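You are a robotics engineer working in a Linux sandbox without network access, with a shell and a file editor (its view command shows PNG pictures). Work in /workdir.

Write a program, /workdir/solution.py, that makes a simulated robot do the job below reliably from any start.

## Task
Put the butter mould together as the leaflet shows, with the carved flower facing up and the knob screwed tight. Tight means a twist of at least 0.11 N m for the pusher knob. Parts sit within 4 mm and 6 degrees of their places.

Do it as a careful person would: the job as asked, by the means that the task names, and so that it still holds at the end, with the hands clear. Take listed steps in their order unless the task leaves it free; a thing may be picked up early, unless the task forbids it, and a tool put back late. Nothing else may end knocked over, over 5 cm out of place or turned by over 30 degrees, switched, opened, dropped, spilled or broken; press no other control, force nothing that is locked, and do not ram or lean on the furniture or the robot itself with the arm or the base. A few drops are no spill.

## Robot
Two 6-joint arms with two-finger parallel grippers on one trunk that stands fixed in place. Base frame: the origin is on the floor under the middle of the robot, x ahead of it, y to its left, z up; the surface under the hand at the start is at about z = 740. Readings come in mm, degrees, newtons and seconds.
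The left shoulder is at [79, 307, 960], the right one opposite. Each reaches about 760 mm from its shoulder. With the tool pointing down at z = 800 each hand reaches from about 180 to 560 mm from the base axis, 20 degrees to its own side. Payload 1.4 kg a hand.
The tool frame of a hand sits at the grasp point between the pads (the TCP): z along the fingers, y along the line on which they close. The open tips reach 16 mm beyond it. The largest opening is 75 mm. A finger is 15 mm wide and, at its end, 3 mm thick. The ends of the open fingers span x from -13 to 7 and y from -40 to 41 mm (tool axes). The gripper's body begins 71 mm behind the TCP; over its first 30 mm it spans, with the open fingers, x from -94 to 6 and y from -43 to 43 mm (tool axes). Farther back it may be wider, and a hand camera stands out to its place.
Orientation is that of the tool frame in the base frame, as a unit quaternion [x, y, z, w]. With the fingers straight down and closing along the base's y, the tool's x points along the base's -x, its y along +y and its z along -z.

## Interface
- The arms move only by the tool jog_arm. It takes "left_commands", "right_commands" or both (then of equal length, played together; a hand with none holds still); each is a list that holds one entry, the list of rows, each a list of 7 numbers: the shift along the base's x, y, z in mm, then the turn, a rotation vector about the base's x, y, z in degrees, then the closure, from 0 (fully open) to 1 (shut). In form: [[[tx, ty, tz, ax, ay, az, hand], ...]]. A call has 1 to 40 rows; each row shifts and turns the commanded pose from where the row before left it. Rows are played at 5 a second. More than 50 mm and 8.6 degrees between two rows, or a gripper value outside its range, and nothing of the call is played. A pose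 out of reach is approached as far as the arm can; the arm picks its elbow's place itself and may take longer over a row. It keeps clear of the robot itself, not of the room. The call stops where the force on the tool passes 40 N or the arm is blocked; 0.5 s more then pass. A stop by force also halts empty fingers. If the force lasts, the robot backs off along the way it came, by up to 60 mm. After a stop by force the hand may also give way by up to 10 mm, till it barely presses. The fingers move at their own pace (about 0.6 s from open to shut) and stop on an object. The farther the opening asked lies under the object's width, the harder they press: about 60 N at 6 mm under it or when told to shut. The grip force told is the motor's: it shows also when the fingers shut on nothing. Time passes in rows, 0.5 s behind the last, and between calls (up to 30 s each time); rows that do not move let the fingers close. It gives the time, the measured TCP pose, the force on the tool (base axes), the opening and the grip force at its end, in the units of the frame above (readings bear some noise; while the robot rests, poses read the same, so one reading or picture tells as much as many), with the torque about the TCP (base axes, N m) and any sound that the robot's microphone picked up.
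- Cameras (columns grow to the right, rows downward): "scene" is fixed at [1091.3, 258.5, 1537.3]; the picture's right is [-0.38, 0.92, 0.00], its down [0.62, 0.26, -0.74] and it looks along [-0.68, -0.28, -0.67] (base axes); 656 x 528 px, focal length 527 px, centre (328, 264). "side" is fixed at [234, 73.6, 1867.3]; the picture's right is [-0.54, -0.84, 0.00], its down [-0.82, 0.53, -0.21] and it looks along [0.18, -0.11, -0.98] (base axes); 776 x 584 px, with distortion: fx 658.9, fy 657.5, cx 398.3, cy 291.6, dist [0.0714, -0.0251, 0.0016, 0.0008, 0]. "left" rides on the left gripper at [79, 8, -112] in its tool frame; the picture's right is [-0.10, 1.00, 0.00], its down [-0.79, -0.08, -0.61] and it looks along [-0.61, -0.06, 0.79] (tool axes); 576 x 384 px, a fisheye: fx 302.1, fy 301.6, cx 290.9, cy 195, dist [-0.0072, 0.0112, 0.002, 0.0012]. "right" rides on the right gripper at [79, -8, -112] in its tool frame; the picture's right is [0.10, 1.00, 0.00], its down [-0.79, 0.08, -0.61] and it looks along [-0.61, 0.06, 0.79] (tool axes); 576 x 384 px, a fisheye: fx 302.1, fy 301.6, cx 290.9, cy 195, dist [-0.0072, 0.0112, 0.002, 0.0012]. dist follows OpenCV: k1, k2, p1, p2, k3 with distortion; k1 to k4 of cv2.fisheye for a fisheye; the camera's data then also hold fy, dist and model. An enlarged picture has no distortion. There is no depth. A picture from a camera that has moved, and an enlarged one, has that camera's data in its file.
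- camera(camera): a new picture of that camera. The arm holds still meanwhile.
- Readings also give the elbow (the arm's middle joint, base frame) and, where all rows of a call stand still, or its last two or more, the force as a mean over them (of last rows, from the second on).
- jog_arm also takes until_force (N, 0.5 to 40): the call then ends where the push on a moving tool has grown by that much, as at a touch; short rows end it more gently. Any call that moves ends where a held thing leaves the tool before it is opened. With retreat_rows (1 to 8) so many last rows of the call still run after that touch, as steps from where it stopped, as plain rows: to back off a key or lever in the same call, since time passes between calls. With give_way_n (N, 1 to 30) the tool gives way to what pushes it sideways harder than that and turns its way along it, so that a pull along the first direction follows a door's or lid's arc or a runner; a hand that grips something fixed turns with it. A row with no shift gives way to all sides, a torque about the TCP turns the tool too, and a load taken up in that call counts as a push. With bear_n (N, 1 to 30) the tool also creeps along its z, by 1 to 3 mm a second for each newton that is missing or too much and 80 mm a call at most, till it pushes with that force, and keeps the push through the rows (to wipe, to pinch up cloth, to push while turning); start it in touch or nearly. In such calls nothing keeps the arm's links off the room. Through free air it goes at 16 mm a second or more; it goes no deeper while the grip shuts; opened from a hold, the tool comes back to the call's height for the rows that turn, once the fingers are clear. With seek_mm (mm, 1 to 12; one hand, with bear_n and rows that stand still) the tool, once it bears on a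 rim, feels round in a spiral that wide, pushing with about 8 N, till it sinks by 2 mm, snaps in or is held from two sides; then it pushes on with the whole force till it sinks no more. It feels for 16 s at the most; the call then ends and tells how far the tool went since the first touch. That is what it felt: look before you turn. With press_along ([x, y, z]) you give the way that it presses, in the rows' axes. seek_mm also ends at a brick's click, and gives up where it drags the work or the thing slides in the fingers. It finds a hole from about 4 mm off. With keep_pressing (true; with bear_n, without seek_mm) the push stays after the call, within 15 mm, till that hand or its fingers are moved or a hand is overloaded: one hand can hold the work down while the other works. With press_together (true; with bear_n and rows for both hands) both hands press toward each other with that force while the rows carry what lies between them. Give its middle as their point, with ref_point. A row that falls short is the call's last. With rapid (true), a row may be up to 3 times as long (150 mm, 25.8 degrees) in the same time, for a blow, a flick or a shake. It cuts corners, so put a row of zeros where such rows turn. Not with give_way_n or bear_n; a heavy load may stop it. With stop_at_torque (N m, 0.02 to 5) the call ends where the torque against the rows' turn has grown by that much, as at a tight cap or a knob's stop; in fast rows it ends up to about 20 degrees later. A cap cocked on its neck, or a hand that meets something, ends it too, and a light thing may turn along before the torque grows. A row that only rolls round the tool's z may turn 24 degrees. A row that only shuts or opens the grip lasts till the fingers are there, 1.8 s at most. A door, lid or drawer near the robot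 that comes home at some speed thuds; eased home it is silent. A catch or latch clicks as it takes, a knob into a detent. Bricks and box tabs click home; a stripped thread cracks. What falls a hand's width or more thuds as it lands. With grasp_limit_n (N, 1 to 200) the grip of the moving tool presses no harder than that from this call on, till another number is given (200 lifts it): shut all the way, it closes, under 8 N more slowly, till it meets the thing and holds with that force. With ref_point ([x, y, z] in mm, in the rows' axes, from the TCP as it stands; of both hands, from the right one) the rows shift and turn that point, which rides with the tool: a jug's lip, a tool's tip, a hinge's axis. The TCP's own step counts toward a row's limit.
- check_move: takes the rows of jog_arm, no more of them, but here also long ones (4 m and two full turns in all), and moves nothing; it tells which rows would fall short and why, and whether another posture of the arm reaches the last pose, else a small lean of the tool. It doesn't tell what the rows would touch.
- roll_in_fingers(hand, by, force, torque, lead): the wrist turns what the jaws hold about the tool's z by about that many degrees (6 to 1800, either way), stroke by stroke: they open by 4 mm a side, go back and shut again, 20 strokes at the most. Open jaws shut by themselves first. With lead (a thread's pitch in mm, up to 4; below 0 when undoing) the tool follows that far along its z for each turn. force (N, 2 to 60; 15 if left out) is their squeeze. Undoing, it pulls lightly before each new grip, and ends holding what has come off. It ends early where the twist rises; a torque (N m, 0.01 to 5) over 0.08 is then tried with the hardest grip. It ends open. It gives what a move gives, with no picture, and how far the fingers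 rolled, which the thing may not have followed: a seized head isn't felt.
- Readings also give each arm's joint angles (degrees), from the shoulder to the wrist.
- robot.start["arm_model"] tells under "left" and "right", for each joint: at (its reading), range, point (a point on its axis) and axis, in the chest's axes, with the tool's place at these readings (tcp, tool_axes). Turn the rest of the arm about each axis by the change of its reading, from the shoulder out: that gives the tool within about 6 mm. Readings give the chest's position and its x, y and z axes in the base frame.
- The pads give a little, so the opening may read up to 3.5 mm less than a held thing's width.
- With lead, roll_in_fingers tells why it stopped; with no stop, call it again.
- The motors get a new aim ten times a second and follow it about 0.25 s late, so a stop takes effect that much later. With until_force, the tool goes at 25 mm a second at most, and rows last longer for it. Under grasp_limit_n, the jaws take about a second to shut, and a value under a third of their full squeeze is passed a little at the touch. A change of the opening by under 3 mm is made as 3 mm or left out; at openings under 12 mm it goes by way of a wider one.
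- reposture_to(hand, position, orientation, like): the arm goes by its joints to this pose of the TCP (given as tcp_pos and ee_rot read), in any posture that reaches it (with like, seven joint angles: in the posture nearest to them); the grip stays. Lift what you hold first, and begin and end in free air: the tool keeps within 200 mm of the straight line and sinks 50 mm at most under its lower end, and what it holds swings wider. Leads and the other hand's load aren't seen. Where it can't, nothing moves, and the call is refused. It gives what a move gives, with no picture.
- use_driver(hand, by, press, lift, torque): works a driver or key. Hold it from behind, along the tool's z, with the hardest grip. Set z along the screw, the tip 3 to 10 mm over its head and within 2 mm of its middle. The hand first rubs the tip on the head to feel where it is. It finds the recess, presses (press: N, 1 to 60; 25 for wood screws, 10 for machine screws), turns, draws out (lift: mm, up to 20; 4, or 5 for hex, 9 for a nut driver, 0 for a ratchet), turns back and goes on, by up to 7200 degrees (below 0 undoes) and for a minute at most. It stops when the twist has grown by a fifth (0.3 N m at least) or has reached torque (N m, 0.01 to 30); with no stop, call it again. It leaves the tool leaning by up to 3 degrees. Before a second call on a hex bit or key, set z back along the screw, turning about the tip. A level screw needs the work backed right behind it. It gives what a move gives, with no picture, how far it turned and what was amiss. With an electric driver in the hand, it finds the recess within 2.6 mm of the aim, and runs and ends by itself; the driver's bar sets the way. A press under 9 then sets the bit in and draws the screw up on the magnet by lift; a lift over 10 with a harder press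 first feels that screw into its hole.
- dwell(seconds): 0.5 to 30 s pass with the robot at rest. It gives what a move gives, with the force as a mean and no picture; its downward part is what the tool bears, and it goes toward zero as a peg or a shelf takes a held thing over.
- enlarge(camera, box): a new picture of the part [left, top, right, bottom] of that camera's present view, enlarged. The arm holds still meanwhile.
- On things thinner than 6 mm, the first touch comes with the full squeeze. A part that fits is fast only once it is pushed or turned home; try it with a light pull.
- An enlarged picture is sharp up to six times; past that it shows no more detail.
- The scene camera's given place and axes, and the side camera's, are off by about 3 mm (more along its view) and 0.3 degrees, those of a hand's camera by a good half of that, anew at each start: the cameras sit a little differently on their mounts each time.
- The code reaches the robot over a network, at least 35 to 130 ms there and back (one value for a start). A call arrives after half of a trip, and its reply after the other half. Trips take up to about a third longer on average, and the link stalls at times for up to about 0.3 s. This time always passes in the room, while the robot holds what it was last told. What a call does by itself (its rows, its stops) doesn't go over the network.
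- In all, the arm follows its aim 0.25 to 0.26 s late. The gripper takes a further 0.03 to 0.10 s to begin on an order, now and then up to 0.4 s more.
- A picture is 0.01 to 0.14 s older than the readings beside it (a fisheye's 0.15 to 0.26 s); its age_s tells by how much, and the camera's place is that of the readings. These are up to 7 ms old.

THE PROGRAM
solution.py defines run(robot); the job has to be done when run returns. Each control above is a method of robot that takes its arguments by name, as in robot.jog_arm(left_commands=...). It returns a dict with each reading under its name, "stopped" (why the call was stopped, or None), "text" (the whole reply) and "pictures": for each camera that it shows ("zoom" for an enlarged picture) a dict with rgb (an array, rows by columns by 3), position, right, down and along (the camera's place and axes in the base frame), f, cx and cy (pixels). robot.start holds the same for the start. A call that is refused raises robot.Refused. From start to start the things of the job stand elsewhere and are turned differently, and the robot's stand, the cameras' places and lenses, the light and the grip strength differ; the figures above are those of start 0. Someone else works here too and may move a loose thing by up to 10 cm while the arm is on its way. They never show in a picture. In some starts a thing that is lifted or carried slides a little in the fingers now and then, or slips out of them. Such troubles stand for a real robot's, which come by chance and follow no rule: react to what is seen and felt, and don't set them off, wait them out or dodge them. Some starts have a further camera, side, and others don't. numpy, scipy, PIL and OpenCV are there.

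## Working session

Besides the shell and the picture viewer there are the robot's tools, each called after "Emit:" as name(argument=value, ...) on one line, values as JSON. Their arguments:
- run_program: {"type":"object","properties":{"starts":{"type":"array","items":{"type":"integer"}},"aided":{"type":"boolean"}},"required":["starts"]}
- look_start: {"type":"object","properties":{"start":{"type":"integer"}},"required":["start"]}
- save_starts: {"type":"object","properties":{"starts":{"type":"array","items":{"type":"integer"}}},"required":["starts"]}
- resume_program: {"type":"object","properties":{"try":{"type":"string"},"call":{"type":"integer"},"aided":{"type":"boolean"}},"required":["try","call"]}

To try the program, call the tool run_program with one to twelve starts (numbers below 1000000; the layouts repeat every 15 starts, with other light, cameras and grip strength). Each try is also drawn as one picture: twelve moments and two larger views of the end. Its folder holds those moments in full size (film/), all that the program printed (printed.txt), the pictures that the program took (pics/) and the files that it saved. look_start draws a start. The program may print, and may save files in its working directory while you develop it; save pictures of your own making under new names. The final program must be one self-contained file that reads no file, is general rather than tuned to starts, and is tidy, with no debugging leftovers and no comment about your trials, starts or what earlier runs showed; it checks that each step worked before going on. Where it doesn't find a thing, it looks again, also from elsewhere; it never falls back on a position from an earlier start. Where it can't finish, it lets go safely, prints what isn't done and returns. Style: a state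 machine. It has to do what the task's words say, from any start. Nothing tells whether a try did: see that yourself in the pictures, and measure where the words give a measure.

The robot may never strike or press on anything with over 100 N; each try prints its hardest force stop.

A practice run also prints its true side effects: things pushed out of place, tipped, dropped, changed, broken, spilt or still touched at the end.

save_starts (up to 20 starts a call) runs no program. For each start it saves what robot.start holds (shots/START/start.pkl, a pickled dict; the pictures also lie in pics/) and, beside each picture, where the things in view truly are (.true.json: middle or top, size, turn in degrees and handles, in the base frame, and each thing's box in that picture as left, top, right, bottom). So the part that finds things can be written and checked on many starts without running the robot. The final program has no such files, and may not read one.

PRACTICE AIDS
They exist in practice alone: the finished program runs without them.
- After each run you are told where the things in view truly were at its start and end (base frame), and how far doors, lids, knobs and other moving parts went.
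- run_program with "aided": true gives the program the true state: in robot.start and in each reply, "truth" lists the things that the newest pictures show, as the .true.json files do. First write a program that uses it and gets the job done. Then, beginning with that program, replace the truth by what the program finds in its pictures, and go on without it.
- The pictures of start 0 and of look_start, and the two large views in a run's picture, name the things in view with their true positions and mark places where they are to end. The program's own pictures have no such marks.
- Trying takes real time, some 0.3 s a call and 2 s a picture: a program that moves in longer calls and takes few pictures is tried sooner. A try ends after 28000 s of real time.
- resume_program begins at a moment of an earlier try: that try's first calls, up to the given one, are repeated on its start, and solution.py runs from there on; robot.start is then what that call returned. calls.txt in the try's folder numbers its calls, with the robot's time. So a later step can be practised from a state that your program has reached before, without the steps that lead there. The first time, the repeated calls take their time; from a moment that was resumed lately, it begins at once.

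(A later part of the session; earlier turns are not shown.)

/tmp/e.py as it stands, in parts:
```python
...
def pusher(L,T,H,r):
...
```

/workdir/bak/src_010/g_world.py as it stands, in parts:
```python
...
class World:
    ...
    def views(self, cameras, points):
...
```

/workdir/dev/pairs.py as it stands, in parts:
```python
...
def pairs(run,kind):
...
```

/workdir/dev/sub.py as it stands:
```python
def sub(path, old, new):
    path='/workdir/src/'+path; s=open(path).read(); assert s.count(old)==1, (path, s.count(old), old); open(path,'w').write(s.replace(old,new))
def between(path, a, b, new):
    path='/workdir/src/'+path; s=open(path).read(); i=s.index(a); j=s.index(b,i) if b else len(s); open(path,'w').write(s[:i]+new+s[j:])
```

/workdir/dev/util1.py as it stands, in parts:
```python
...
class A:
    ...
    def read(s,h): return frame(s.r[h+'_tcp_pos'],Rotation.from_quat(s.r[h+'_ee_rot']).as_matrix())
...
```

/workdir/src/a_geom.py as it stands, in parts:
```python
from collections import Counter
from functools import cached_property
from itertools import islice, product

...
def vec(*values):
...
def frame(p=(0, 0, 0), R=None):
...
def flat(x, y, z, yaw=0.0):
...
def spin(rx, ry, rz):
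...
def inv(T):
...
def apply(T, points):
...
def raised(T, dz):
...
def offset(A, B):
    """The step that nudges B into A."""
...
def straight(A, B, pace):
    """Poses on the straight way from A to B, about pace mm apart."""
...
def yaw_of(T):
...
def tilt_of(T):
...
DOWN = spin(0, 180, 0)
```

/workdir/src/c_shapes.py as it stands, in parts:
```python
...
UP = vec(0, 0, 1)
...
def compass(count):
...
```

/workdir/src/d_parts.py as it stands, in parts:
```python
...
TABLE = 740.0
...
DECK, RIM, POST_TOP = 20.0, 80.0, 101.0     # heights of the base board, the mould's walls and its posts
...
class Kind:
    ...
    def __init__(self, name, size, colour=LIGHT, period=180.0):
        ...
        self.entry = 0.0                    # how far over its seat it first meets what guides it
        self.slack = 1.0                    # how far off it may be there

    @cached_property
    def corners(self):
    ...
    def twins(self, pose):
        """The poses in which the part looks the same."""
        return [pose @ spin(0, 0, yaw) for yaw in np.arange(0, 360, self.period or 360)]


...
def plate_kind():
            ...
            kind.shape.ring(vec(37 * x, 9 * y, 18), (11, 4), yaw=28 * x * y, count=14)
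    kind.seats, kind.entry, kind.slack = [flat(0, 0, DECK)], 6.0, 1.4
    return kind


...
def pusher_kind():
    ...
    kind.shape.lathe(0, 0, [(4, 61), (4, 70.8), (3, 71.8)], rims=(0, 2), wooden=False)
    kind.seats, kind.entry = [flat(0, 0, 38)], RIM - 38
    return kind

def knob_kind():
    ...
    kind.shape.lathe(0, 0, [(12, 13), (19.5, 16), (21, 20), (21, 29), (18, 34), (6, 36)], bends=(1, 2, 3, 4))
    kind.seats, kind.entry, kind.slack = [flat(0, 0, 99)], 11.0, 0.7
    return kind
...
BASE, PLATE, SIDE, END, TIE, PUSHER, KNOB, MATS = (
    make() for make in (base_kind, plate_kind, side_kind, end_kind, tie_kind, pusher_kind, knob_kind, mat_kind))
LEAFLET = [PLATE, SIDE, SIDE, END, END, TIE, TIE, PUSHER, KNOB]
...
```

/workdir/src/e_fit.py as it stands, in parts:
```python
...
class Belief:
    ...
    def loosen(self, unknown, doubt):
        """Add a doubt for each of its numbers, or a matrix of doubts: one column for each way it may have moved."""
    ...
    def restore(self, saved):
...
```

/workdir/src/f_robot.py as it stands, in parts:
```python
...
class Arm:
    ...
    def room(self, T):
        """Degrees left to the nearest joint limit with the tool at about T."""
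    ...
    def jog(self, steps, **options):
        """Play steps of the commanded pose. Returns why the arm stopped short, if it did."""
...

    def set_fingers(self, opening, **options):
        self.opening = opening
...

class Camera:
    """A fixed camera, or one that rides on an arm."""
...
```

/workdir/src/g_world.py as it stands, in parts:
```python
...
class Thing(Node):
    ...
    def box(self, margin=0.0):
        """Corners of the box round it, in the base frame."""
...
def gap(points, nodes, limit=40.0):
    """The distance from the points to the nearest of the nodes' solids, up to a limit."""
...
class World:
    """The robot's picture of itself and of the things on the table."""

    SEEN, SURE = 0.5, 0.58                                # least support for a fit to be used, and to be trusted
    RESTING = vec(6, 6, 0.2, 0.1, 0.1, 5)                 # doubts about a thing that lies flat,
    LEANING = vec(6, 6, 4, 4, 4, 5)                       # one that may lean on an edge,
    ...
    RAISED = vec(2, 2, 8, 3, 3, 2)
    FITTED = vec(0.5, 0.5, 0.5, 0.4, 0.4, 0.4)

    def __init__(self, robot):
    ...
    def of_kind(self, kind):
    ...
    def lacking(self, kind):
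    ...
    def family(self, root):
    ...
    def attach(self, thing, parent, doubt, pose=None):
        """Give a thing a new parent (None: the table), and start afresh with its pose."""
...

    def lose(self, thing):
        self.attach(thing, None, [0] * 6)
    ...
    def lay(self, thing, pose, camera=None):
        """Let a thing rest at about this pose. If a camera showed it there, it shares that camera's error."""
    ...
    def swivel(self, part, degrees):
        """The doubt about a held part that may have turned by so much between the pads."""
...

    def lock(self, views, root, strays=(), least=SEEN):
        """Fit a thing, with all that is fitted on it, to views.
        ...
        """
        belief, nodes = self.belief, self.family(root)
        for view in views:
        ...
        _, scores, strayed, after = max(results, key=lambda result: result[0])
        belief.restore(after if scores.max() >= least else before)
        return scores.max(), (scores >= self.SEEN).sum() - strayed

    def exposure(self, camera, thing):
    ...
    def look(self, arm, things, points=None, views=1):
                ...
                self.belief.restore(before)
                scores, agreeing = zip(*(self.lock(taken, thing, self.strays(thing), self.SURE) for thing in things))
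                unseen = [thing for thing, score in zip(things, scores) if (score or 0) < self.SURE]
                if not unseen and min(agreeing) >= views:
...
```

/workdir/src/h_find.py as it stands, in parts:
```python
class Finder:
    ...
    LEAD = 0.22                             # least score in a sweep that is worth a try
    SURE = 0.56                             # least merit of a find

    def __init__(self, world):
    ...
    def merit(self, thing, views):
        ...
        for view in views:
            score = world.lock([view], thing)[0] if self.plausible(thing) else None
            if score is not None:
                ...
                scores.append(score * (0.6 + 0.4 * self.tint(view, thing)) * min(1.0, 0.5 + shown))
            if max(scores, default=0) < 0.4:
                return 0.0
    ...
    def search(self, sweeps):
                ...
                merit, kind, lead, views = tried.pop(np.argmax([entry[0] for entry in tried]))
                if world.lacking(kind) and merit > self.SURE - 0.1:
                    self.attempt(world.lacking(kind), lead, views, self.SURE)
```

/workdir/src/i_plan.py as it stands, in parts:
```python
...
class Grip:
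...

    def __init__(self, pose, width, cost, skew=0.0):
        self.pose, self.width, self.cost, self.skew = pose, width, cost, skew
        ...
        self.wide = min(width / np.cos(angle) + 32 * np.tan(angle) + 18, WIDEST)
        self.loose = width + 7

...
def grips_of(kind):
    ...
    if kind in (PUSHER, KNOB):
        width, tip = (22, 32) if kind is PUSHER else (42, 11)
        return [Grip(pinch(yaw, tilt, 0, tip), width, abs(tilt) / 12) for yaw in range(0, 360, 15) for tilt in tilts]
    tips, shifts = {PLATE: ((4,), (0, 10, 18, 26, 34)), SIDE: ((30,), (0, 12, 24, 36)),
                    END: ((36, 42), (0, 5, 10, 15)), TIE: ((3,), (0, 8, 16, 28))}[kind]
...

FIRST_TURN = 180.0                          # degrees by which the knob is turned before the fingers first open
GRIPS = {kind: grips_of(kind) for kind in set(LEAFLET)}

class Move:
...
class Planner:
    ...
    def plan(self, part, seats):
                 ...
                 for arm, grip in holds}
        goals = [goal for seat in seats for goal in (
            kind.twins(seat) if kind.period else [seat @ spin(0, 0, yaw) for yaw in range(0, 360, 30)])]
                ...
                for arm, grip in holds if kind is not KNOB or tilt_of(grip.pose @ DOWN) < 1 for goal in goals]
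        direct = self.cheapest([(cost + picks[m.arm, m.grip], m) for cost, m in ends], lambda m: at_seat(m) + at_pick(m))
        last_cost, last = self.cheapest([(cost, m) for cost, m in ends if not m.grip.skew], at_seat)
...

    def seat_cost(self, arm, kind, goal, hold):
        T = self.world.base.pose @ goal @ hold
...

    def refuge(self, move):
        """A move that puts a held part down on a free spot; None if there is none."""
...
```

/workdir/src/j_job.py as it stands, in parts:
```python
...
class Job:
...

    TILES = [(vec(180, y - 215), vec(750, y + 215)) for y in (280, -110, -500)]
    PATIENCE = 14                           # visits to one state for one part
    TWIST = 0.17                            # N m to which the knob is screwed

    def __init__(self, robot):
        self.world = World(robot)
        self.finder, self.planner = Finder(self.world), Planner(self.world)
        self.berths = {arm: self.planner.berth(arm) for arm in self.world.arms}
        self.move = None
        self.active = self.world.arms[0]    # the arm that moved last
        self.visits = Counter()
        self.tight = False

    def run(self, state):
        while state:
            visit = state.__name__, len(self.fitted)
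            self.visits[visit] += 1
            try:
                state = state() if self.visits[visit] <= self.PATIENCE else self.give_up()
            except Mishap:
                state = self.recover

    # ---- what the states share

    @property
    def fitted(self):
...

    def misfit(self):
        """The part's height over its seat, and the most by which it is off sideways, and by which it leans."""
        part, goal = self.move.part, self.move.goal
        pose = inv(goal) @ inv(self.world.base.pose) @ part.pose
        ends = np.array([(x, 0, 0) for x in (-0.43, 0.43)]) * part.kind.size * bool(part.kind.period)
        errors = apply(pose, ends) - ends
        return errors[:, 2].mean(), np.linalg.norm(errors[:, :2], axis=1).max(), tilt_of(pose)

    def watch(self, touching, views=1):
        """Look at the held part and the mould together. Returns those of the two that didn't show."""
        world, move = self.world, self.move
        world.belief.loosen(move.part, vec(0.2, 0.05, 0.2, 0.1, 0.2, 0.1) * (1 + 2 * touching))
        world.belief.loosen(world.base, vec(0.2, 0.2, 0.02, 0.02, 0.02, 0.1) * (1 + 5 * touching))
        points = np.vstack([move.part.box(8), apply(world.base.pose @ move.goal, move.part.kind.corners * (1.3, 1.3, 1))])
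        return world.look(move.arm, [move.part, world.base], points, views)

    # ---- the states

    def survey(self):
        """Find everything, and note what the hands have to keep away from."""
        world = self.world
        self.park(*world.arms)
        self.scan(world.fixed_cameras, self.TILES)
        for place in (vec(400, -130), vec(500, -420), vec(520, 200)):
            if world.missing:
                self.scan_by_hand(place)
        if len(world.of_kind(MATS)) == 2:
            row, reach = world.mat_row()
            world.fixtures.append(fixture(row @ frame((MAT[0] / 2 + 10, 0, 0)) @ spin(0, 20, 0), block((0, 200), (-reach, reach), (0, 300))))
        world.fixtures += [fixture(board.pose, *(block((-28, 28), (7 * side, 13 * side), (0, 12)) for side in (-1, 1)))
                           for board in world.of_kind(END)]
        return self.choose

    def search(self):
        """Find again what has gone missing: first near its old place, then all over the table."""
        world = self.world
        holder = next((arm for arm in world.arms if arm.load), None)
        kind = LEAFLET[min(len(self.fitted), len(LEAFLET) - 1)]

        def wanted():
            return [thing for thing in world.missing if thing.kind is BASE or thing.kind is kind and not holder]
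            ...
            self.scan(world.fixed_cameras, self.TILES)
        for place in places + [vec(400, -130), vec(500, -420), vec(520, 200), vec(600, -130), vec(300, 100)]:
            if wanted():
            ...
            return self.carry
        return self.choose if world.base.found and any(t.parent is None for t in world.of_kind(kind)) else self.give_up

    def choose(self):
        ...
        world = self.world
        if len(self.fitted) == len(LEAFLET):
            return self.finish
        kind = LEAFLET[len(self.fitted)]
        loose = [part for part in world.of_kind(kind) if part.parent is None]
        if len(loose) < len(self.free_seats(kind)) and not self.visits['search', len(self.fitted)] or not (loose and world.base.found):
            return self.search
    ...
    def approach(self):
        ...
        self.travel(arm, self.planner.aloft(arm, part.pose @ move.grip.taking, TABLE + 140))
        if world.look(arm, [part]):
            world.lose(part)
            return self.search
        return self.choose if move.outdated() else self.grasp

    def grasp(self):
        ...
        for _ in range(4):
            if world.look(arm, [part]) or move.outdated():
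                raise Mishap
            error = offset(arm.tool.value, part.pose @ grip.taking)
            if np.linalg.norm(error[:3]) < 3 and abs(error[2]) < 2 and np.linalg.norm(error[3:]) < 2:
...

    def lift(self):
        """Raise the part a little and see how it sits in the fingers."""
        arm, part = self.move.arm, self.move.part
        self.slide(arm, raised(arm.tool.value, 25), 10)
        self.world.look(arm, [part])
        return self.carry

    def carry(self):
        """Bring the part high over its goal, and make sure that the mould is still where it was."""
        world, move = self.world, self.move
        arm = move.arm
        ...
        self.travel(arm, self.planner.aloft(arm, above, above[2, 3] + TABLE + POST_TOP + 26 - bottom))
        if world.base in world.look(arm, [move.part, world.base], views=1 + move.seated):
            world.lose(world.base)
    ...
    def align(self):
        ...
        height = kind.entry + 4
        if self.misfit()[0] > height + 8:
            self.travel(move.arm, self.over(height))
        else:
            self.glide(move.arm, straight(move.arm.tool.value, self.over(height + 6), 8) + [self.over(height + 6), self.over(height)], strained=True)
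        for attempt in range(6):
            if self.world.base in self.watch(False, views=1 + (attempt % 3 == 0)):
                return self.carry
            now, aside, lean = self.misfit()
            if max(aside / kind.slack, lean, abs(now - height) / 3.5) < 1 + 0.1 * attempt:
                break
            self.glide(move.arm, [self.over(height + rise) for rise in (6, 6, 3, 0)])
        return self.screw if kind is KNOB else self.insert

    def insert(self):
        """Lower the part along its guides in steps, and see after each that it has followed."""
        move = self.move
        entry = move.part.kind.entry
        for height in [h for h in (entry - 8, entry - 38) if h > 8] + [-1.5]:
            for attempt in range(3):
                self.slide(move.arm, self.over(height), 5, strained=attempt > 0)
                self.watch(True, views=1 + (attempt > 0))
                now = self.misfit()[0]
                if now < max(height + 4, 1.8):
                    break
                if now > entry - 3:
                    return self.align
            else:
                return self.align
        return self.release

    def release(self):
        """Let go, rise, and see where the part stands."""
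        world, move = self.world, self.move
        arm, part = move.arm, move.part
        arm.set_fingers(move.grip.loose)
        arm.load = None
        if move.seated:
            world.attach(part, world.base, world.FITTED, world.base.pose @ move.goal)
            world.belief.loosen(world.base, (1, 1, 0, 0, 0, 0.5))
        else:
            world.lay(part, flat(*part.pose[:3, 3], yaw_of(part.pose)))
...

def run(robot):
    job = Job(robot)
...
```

```bash
cd /workdir && python3 - <<'EOF'
exec(open('/workdir/dev/sub.py').read())
# ---- parts
sub('d_parts.py','''        self.slack = 1.0                    # how far off it may be there
''','''        self.slack = 1.0                    # how far off it may be there
        self.play = 0.5                     # how far off it may sit
''')
sub('d_parts.py','''    kind.seats, kind.entry = [flat(0, 0, 38)], RIM - 38
''','''    kind.seats, kind.entry, kind.play = [flat(0, 0, 38)], RIM - 38, 1.3
''')
sub('d_parts.py','kind.seats, kind.entry, kind.slack = [flat(0, 0, DECK)], 6.0, 1.4','kind.seats, kind.entry, kind.slack, kind.play = [flat(0, 0, DECK)], 6.0, 1.4, 0.8')
sub('d_parts.py','kind.seats, kind.entry, kind.slack = [flat(0, 0, 99)], 11.0, 0.7','kind.seats, kind.entry, kind.slack, kind.play = [flat(0, 0, 99.3)], 10.5, 0.7, 1.3')
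# ---- world
sub('g_world.py','''    SEEN, SURE = 0.5, 0.58                                # least support for a fit to be used, and to be trusted
''','')
sub('g_world.py','''    FITTED = vec(0.5, 0.5, 0.5, 0.4, 0.4, 0.4)
''','')
sub('g_world.py','''    def lose(self, thing):''','''    def install(self, part, pose):
        """Count a part as fitted at this pose in the base board's frame."""
        self.attach(part, self.base, vec(part.kind.play, part.kind.play, 0.5, 0.4, 0.4, 0.5), self.base.pose @ pose)

    def lose(self, thing):''')
between('g_world.py','    def lock(self','        belief, nodes = self.belief','''    def standard(self, thing):
        """The least support at which a fit is trusted. The growing mould has many faint edges, and no look-alikes."""
        return 0.45 if len(self.family(thing)) > 1 else 0.57

    def lock(self, views, root, strays=(), leniency=0.0):
        """Fit a thing, with all that is fitted on it, to views. A fit that falls short of the standard is dropped.

        Returns its support (None if the thing is hidden), and how many views agree, less one if it has strayed.
        """
''')
sub('g_world.py','''        belief.restore(after if scores.max() >= least else before)
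        return scores.max(), (scores >= self.SEEN).sum() - strayed
''','''        score, least = scores.mean() if strayed else scores.max(), self.standard(root)
        belief.restore(after if score >= least - leniency else before)
        return score, (scores >= least - 0.05).sum() - strayed
''')
sub('g_world.py','self.strays(thing), self.SURE)','self.strays(thing))')
sub('g_world.py','if (score or 0) < self.SURE]','if (score or 0) < self.standard(thing)]')
sub('h_find.py','world.lock([view], thing)[0]','world.lock([view], thing, leniency=0.07)[0]')
sub('h_find.py','''    SURE = 0.56                             # least merit of a find
''','')
sub('h_find.py','''            if max(scores, default=0) < 0.4:''','''            if max(scores, default=0) < world.standard(thing) - 0.17:''')
sub('h_find.py','''                if world.lacking(kind) and merit > self.SURE - 0.1:
                    self.attempt(world.lacking(kind), lead, views, self.SURE)''','''                thing = world.lacking(kind)
                if thing and merit > world.standard(thing) - 0.1:
                    self.attempt(thing, lead, views, world.standard(thing))''')
# ---- robot
between('f_robot.py','    def set_fingers(self','class Camera','''    def set_fingers(self, opening, squeeze=200):
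        self.opening = opening
        return self.jog([np.zeros(6)] * (4 if squeeze > 60 else 7), grasp_limit_n=squeeze)


''')
# ---- planner
sub('i_plan.py','''FIRST_TURN = 180.0                          # degrees by which the knob is turned before the fingers first open
''','')
sub('i_plan.py','self.loose = width + 7','self.loose = width + (7 if width < 30 or width > 50 else 18)')
between('i_plan.py','''        goals = [goal for seat in seats for goal in (''','''        direct = self.cheapest(''','''        ends = self.endings(part, seats)
''')
between('i_plan.py','''    def seat_cost(self''','''    def refuge(self''','''    def endings(self, part, seats):
        """All the ways to hold a part in one of the seats, as (cost, move) pairs."""
        kind, found, known = part.kind, [], {}
        goals = [goal for seat in seats for goal in kind.twins(seat)]
        for arm, grip, goal in product(self.world.arms, GRIPS[kind], goals):
            key = (arm, *(goal @ grip.pose).round(2).flat)
            if key not in known:
                known[key] = self.seat_cost(arm, kind, goal, grip.pose)
            found.append((grip.cost + known[key], Move(part, arm, grip, goal, True)))
        return found

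    def seat_cost(self, arm, kind, goal, hold):
        """The cost of holding a part in its seat. The knob needs room to be turned there."""
        seat = self.world.base.pose @ goal
        cost = self.reach_cost(arm, seat @ hold, kind.entry + 15)
        if kind is KNOB and cost < np.inf:
            stroke = 10 * len(self.arc(arm, raised(seat, kind.entry), hold, -10))
            return cost / 3 + 500 / stroke if stroke >= 50 and tilt_of(hold @ DOWN) < 36 else np.inf
        return cost

    def arc(self, arm, pose, hold, step):
        """The tool's poses as it turns a thing about the upright, step by step, as far as the arm can go."""
        poses = (pose @ spin(0, 0, yaw) @ hold for yaw in np.arange(1, 240 // abs(step)) * step)
        return list(takewhile(lambda T: arm.room(T) >= self.ROOM + 2, poses))

''')
sub('a_geom.py','from itertools import islice, product','from itertools import islice, product, takewhile')
sub('a_geom.py','from collections import Counter\n','from collections import Counter\nfrom contextlib import suppress\n')
sub('d_parts.py','np.arange(0, 360, self.period or 360)','np.arange(0, 360, self.period or 30)')
EOF
grep -n "twins\|FITTED\|SEEN\|SURE" src/*.py dev/*.py | grep -v "^dev/exp"
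```

```text
src/d_parts.py:31:    def twins(self, pose):
src/i_plan.py:128:                       (crowd(twin, last.grip.pose, last.grip.wide) if crowded else 0) for twin in kind.twins(spot))
src/i_plan.py:144:        goals = [goal for seat in seats for goal in kind.twins(seat)]
src/j_job.py:261:            world.attach(part, world.base, world.FITTED, world.base.pose @ move.goal)
dev/plancheck.py:14:        w.attach(part,w.base,w.FITTED,w.base.pose@goal)
dev/thresh.py:9:        w.attach(m.part,w.base,vec(1.5,1.5,.5,.4,.4,.8) if m.part.kind is PUSHER else w.FITTED,w.base.pose@m.goal); w.belief.loosen(w.base,(1,1,0,0,0,0.5))
```

```bash
cd /workdir && python3 - <<'EOF'
exec(open('/workdir/dev/sub.py').read())
sub('i_plan.py','self.loose = width + (7 if width < 30 or width > 50 else 18)','self.loose = width + letting')
sub('i_plan.py','def __init__(self, pose, width, cost, skew=0.0):','def __init__(self, pose, width, cost, skew=0.0, letting=7.0):')
sub('i_plan.py','''        width, tip = (22, 32) if kind is PUSHER else (42, 11)
        return [Grip(pinch(yaw, tilt, 0, tip), width, abs(tilt) / 12) for yaw in range(0, 360, 15) for tilt in tilts]
''','''        width, tip, letting = (22, 32, 7) if kind is PUSHER else (42, 11, 18)
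        return [Grip(pinch(yaw, tilt, 0, tip), width, abs(tilt) / 12, letting=letting)
                for yaw in range(0, 360, 15) for tilt in tilts]
''')
between('j_job.py','    TILES = ','    # ---- what the states share','''    TILES = [(vec(180, y - 215), vec(750, y + 215)) for y in (280, -110, -500)]
    OUTLOOKS = [vec(400, -130), vec(500, -420), vec(520, 200), vec(600, -130), vec(300, 100)]
    PATIENCE = 12                           # visits to one state for one part
    TWIST = 0.16                            # N m to which the knob is screwed
    TURNS = 14                              # about twice as many as the stud's thread has

    def __init__(self, robot):
        self.world = World(robot)
        self.finder, self.planner = Finder(self.world), Planner(self.world)
        self.berths = {arm: self.planner.berth(arm) for arm in self.world.arms}
        self.move = None
        self.active = self.world.arms[0]    # the arm that moved last
        self.visits = Counter()
        self.turned, self.tight = 0.0, False

    def run(self, state):
        while state:
            visit = state.__name__, len(self.fitted)
            self.visits[visit] += 1
            try:
                state = state() if self.visits[visit] <= self.PATIENCE or state == self.screw else self.give_up()
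            except (Mishap, self.world.robot.Refused):
                state = self.recover

''')
between('j_job.py','    def misfit(self)','    # ---- the states','''    def misfit(self):
        """The most by which the part is over its seat and off sideways, and by how much it leans."""
        part, goal = self.move.part, self.move.goal
        pose = inv(goal) @ inv(self.world.base.pose) @ part.pose
        ends = np.array([(x, 0, 0) for x in (-0.43, 0.43)]) * part.kind.size * bool(part.kind.period)
        errors = apply(pose, ends) - ends
        return errors[:, 2].max(), np.linalg.norm(errors[:, :2], axis=1).max(), tilt_of(pose)

    def watch(self, touching, views=1):
        """Look at the mould and the held part together. Returns those of the two that didn't show."""
        world, move = self.world, self.move
        part = move.part
        world.belief.loosen(part, vec(0.2, 0.05, 0.2, 0.1, 0.1, 0.1) * (1 + touching))
        world.belief.loosen(part, world.swivel(part, 0.3 + 1.2 * touching))
        world.belief.loosen(world.base, vec(0.2, 0.2, 0.02, 0.02, 0.02, 0.1) * (1 + 5 * touching))
        points = np.vstack([part.box(8), apply(world.base.pose @ move.goal, part.kind.corners * (1.3, 1.3, 1))])
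        unseen = world.look(move.arm, [world.base, part], points, views)
        if part.kind is KNOB:
            move.goal = frame((*world.of_kind(PUSHER)[0].value[:2, 3], move.goal[2, 3]), move.goal[:3, :3])
        return unseen

    def feel_in(self, depth):
        """Lower the part into the mouth of its guides, circling a little; wider, the more often it has missed."""
        entry = self.move.part.kind.entry
        radius = min(0.5 * self.visits['align', len(self.fitted)], 2.0)
        shares = np.linspace(0, 1, 25)[1:]
        circle = radius * np.minimum(1, 6 * np.minimum(shares, 1 - shares))[:, None] * np.tile(compass(8), (3, 1))
        self.glide(self.move.arm, [frame(aside) @ self.over(entry + 3 - (3 + depth) * share)
                                   for aside, share in zip(circle, shares)])

    def stroke(self, step):
        """The tool's poses for turning the knob about its axis, from where the hand is as far as it can go."""
        arm, hold = self.move.arm, self.move.grip.pose
        return self.planner.arc(arm, self.upright(self.move.part), hold, step)

    def upright(self, knob):
        """The knob's pose, plumb and turned the way that the hand stands to it."""
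        return flat(*knob.pose[:3, 3], yaw_of(self.move.arm.tool.value @ inv(self.move.grip.pose)))

    def twist(self, poses, press, torque):
        """Turn the knob, pressing the mould on the table. Returns whether the twist grew by so much."""
        arm = self.move.arm
        stopped = arm.glide(poses, bear_n=press, press_along=[0, 0, -1], stop_at_torque=torque)
        if stopped and 'torque' not in stopped:
            raise Mishap
        return bool(stopped)

    def watch_knob(self, views=1):
        """Look at the knob on its stud. Returns how high it is over its seat."""
        world, knob = self.world, self.move.part
        world.belief.loosen(world.of_kind(PUSHER)[0], (0.7, 0.7, 0, 0, 0, 0.5))
        world.belief.loosen(knob, (0.7, 0.7, 0.7, 0, 0, 0))
        world.belief.loosen(world.base, (0.5, 0.5, 0, 0, 0, 0.3))
        if world.look(self.move.arm, [world.base], knob.box(45), views):
            raise Mishap
        return knob.value[2, 3] - KNOB.seats[0][2, 3]

''')
sub('j_job.py','''        for place in (vec(400, -130), vec(500, -420), vec(520, 200)):''','''        for place in self.OUTLOOKS[:3]:''')
sub('j_job.py','''places + [vec(400, -130), vec(500, -420), vec(520, 200), vec(600, -130), vec(300, 100)]:''','''places + self.OUTLOOKS:''')
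sub('j_job.py','''        return self.choose if world.base.found and any(t.parent is None for t in world.of_kind(kind)) else self.give_up
''','''        found = world.base.found and (len(self.fitted) == len(LEAFLET) or any(t.parent is None for t in world.of_kind(kind)))
        return self.choose if found else self.give_up
''')
sub('j_job.py','''        if len(self.fitted) == len(LEAFLET):
            return self.finish
''','''        if not world.base.found:
            return self.search
        if len(self.fitted) == len(LEAFLET):
            return self.finish if self.tight else self.reach_knob
''')
sub('j_job.py','''not self.visits['search', len(self.fitted)] or not (loose and world.base.found):''','''not self.visits['search', len(self.fitted)] or not loose:''')
sub('j_job.py','''            if world.look(arm, [part]) or move.outdated():
                raise Mishap
''','''            if world.look(arm, [part]):
                world.lose(part)
            if not part.found or move.outdated():
                raise Mishap
''')
between('j_job.py','    def lift(self)','    def carry(self)','''    def lift(self):
        """Raise the part clear of whatever it is in or on, and see how it sits in the fingers."""
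        arm, part = self.move.arm, self.move.part
        points, others = apply(part.pose, part.kind.points), self.planner.obstacles(part)
        rise = next((rise for rise in range(25, 100, 10) if gap(points + rise * UP, others, 5) > 3), 25)
        self.slide(arm, raised(arm.tool.value, rise), 10)
        self.world.look(arm, [part])
        return self.carry

''')
sub('j_job.py','world.look(arm, [move.part, world.base], views=1 + move.seated)','world.look(arm, [world.base, move.part], views=1 + move.seated)')
between('j_job.py','''        if self.misfit()[0] > height + 8:''','def run(robot)','''        if self.misfit()[0] > height + 8:
            self.travel(move.arm, self.over(height))
        else:
            self.glide(move.arm, straight(move.arm.tool.value, self.over(height + 6), 8) +
                       [self.over(height + rise) for rise in (6, 3, 0)], strained=True)
        for attempt in range(6):
            if self.world.base in self.watch(False, views=1 + (attempt % 3 == 0)):
                return self.carry
            now, aside, lean = self.misfit()
            if max(aside / kind.slack, lean, abs(now - height) / 3.5) < 1 + 0.1 * attempt:
                break
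            self.glide(move.arm, [self.over(height + rise) for rise in (6, 6, 3, 0)])
        return self.thread if kind is KNOB else self.insert

    def insert(self):
        """Lower the part along its guides in steps, and see after each that it has followed."""
        move = self.move
        entry = move.part.kind.entry
        self.feel_in(6)
        self.watch(True)
        if self.misfit()[0] > entry - 2:
            return self.align
        for height in [entry - 38] * (entry > 48) + [-1.5]:
            for push in (0, 4, 8, 12):
                self.slide(move.arm, self.over(height - push), 5, strained=push > 0)
                self.watch(True, views=1 + (push > 0))
                if self.misfit()[0] < (height + 12 if height > 0 else 2.2):
                    break
            else:
                return self.align
        return self.release

    def thread(self):
        """Set the knob on the stud, and turn it till the thread has it."""
        move = self.move
        self.feel_in(3)
        self.twist(self.planner.arc(move.arm, self.upright(move.part), inv(move.part.value), -7.5)[:24], 4, self.TWIST)
        self.watch(True, views=2)
        height, aside, lean = self.misfit()
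        if height < KNOB.entry + 1 and aside < 3.5 and lean < 5:
            return self.release
        self.glide(move.arm, self.planner.arc(move.arm, self.upright(move.part), inv(move.part.value), 7.5))
        return self.lift

    def release(self):
        """Let go, rise, and see that the part stands where it should."""
        world, move = self.world, self.move
        arm, part = move.arm, move.part
        arm.set_fingers(move.grip.loose)
        if not move.seated:
            world.lay(part, flat(*part.pose[:3, 3], yaw_of(part.pose)))
        elif arm.load:
            world.install(part, raised(move.goal, self.misfit()[0] if part.kind is KNOB else 0))
            world.belief.loosen(world.base, (1, 1, 0, 0, 0, 0.5))
        arm.load = None
        self.slide(arm, raised(arm.tool.value, 45), 10)
        if not move.seated:
            world.look(arm, [part])
        elif world.look(arm, [world.base, part], part.box(30)) and world.look(arm, [world.base, part], views=3):
            pass
        return self.choose

    def reach_knob(self):
        """Bring the open fingers round the knob, in the grip that allows the longest strokes."""
        world = self.world
        knob = world.of_kind(KNOB)[0]
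        cost, move = min(self.planner.endings(knob, KNOB.seats), key=lambda ending: ending[0])
        if cost == np.inf:
            return self.give_up
        self.move, arm = move, move.arm
        self.park(*(other for other in world.arms if other is not arm))
        arm.opening = move.grip.loose
        hold = spin(0, 0, yaw_of(world.base.pose @ move.goal) - 20) @ move.grip.pose
        self.travel(arm, self.planner.aloft(arm, frame(knob.pose[:3, 3]) @ hold, knob.pose[2, 3] + 75))
        if world.look(arm, [world.base], views=2):
            world.lose(world.base)
            return self.search
        self.travel(arm, frame(knob.pose[:3, 3]) @ hold)
        return self.screw

    def screw(self):
        """One stroke: open, turn back, take the knob again and turn it on; slowly, once it is nearly home."""
        arm, knob, grip = self.move.arm, self.move.part, self.move.grip
        arm.set_fingers(grip.loose)
        self.glide(arm, self.stroke(8))
        height = self.watch_knob()
        if np.linalg.norm(offset(arm.tool.value, self.upright(knob) @ grip.pose)[:3] * (1, 1, 0.4)) > 1.5:
            self.glide(arm, [self.upright(knob) @ grip.pose] * 2)
        arm.set_fingers(0, squeeze=14)
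        if abs(arm.width - grip.width) > 4.5:
            raise Mishap
        step = 6 if height > 1.8 else 3
        poses = self.stroke(-step)
        if self.twist(poses, 5, 0.1):
            return self.tighten
        self.turned += max(step * len(poses), 30) / 360
        return self.screw if self.turned < self.TURNS else self.give_up

    def tighten(self):
        """Give the knob the full twist, and see that it is down on the pusher."""
        poses = self.stroke(-1.2)[:25]
        self.tight = len(poses) > 10 and self.twist(poses, 8, self.TWIST) and self.watch_knob(views=2) < 3
        return self.release if self.tight else self.screw

    def recover(self):
        """After a mishap: rise from whatever the hand is at, and start the step afresh."""
        world, arm = self.world, self.active
        if self.move:
            self.planner.failures[self.move.arm, self.move.grip] += 1
        if self.dropped(arm):
            world.lose(arm.load)
            arm.load = None
        if arm.load:
            return self.lift if arm.tool.value[2, 3] < TABLE + 150 else self.carry
        if self.move and arm.opening < self.move.grip.loose:
            arm.set_fingers(self.move.grip.loose)
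        if arm.tool.value[2, 3] < TABLE + 150:
            arm.glide(straight(arm.tool.value, self.planner.aloft(arm, arm.tool.value, arm.tool.value[2, 3] + 40), 10))
        return self.choose if self.move else self.survey

    def finish(self):
        """Take the hands away, and have a last look."""
        world = self.world
        self.park(*world.arms)
        print('The mould is not where it was put together.' if world.look(None, [world.base]) else 'Done.')

    def give_up(self):
        """Stand what is in the hand on the table, take the hands away, and tell what is left to do."""
        arm = self.active
        if arm.load:
            with suppress(Mishap):
                self.lift()
                self.move = self.planner.refuge(self.move) or self.move
                self.travel(arm, None if self.move.seated else self.over(15))
            drop = apply(arm.load.pose, arm.load.kind.corners)[:, 2].min() - TABLE
            arm.glide(straight(arm.tool.value, raised(arm.tool.value, -drop - 1), 5), until_force=15)
        arm.set_fingers(max(arm.opening, arm.width + 8))
        arm.load = None
        with suppress(Mishap):
            self.slide(arm, self.planner.aloft(arm, arm.tool.value, TABLE + 180), 10)
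            self.park(*self.world.arms)
        steps = ['fit the ' + kind.name for kind in LEAFLET[len(self.fitted):]]
        print('Not done:', ', '.join(steps + ['screw the knob tight'] * (not self.tight) or ['take the hands away']))


''')
EOF
```

```text
(no output)
```

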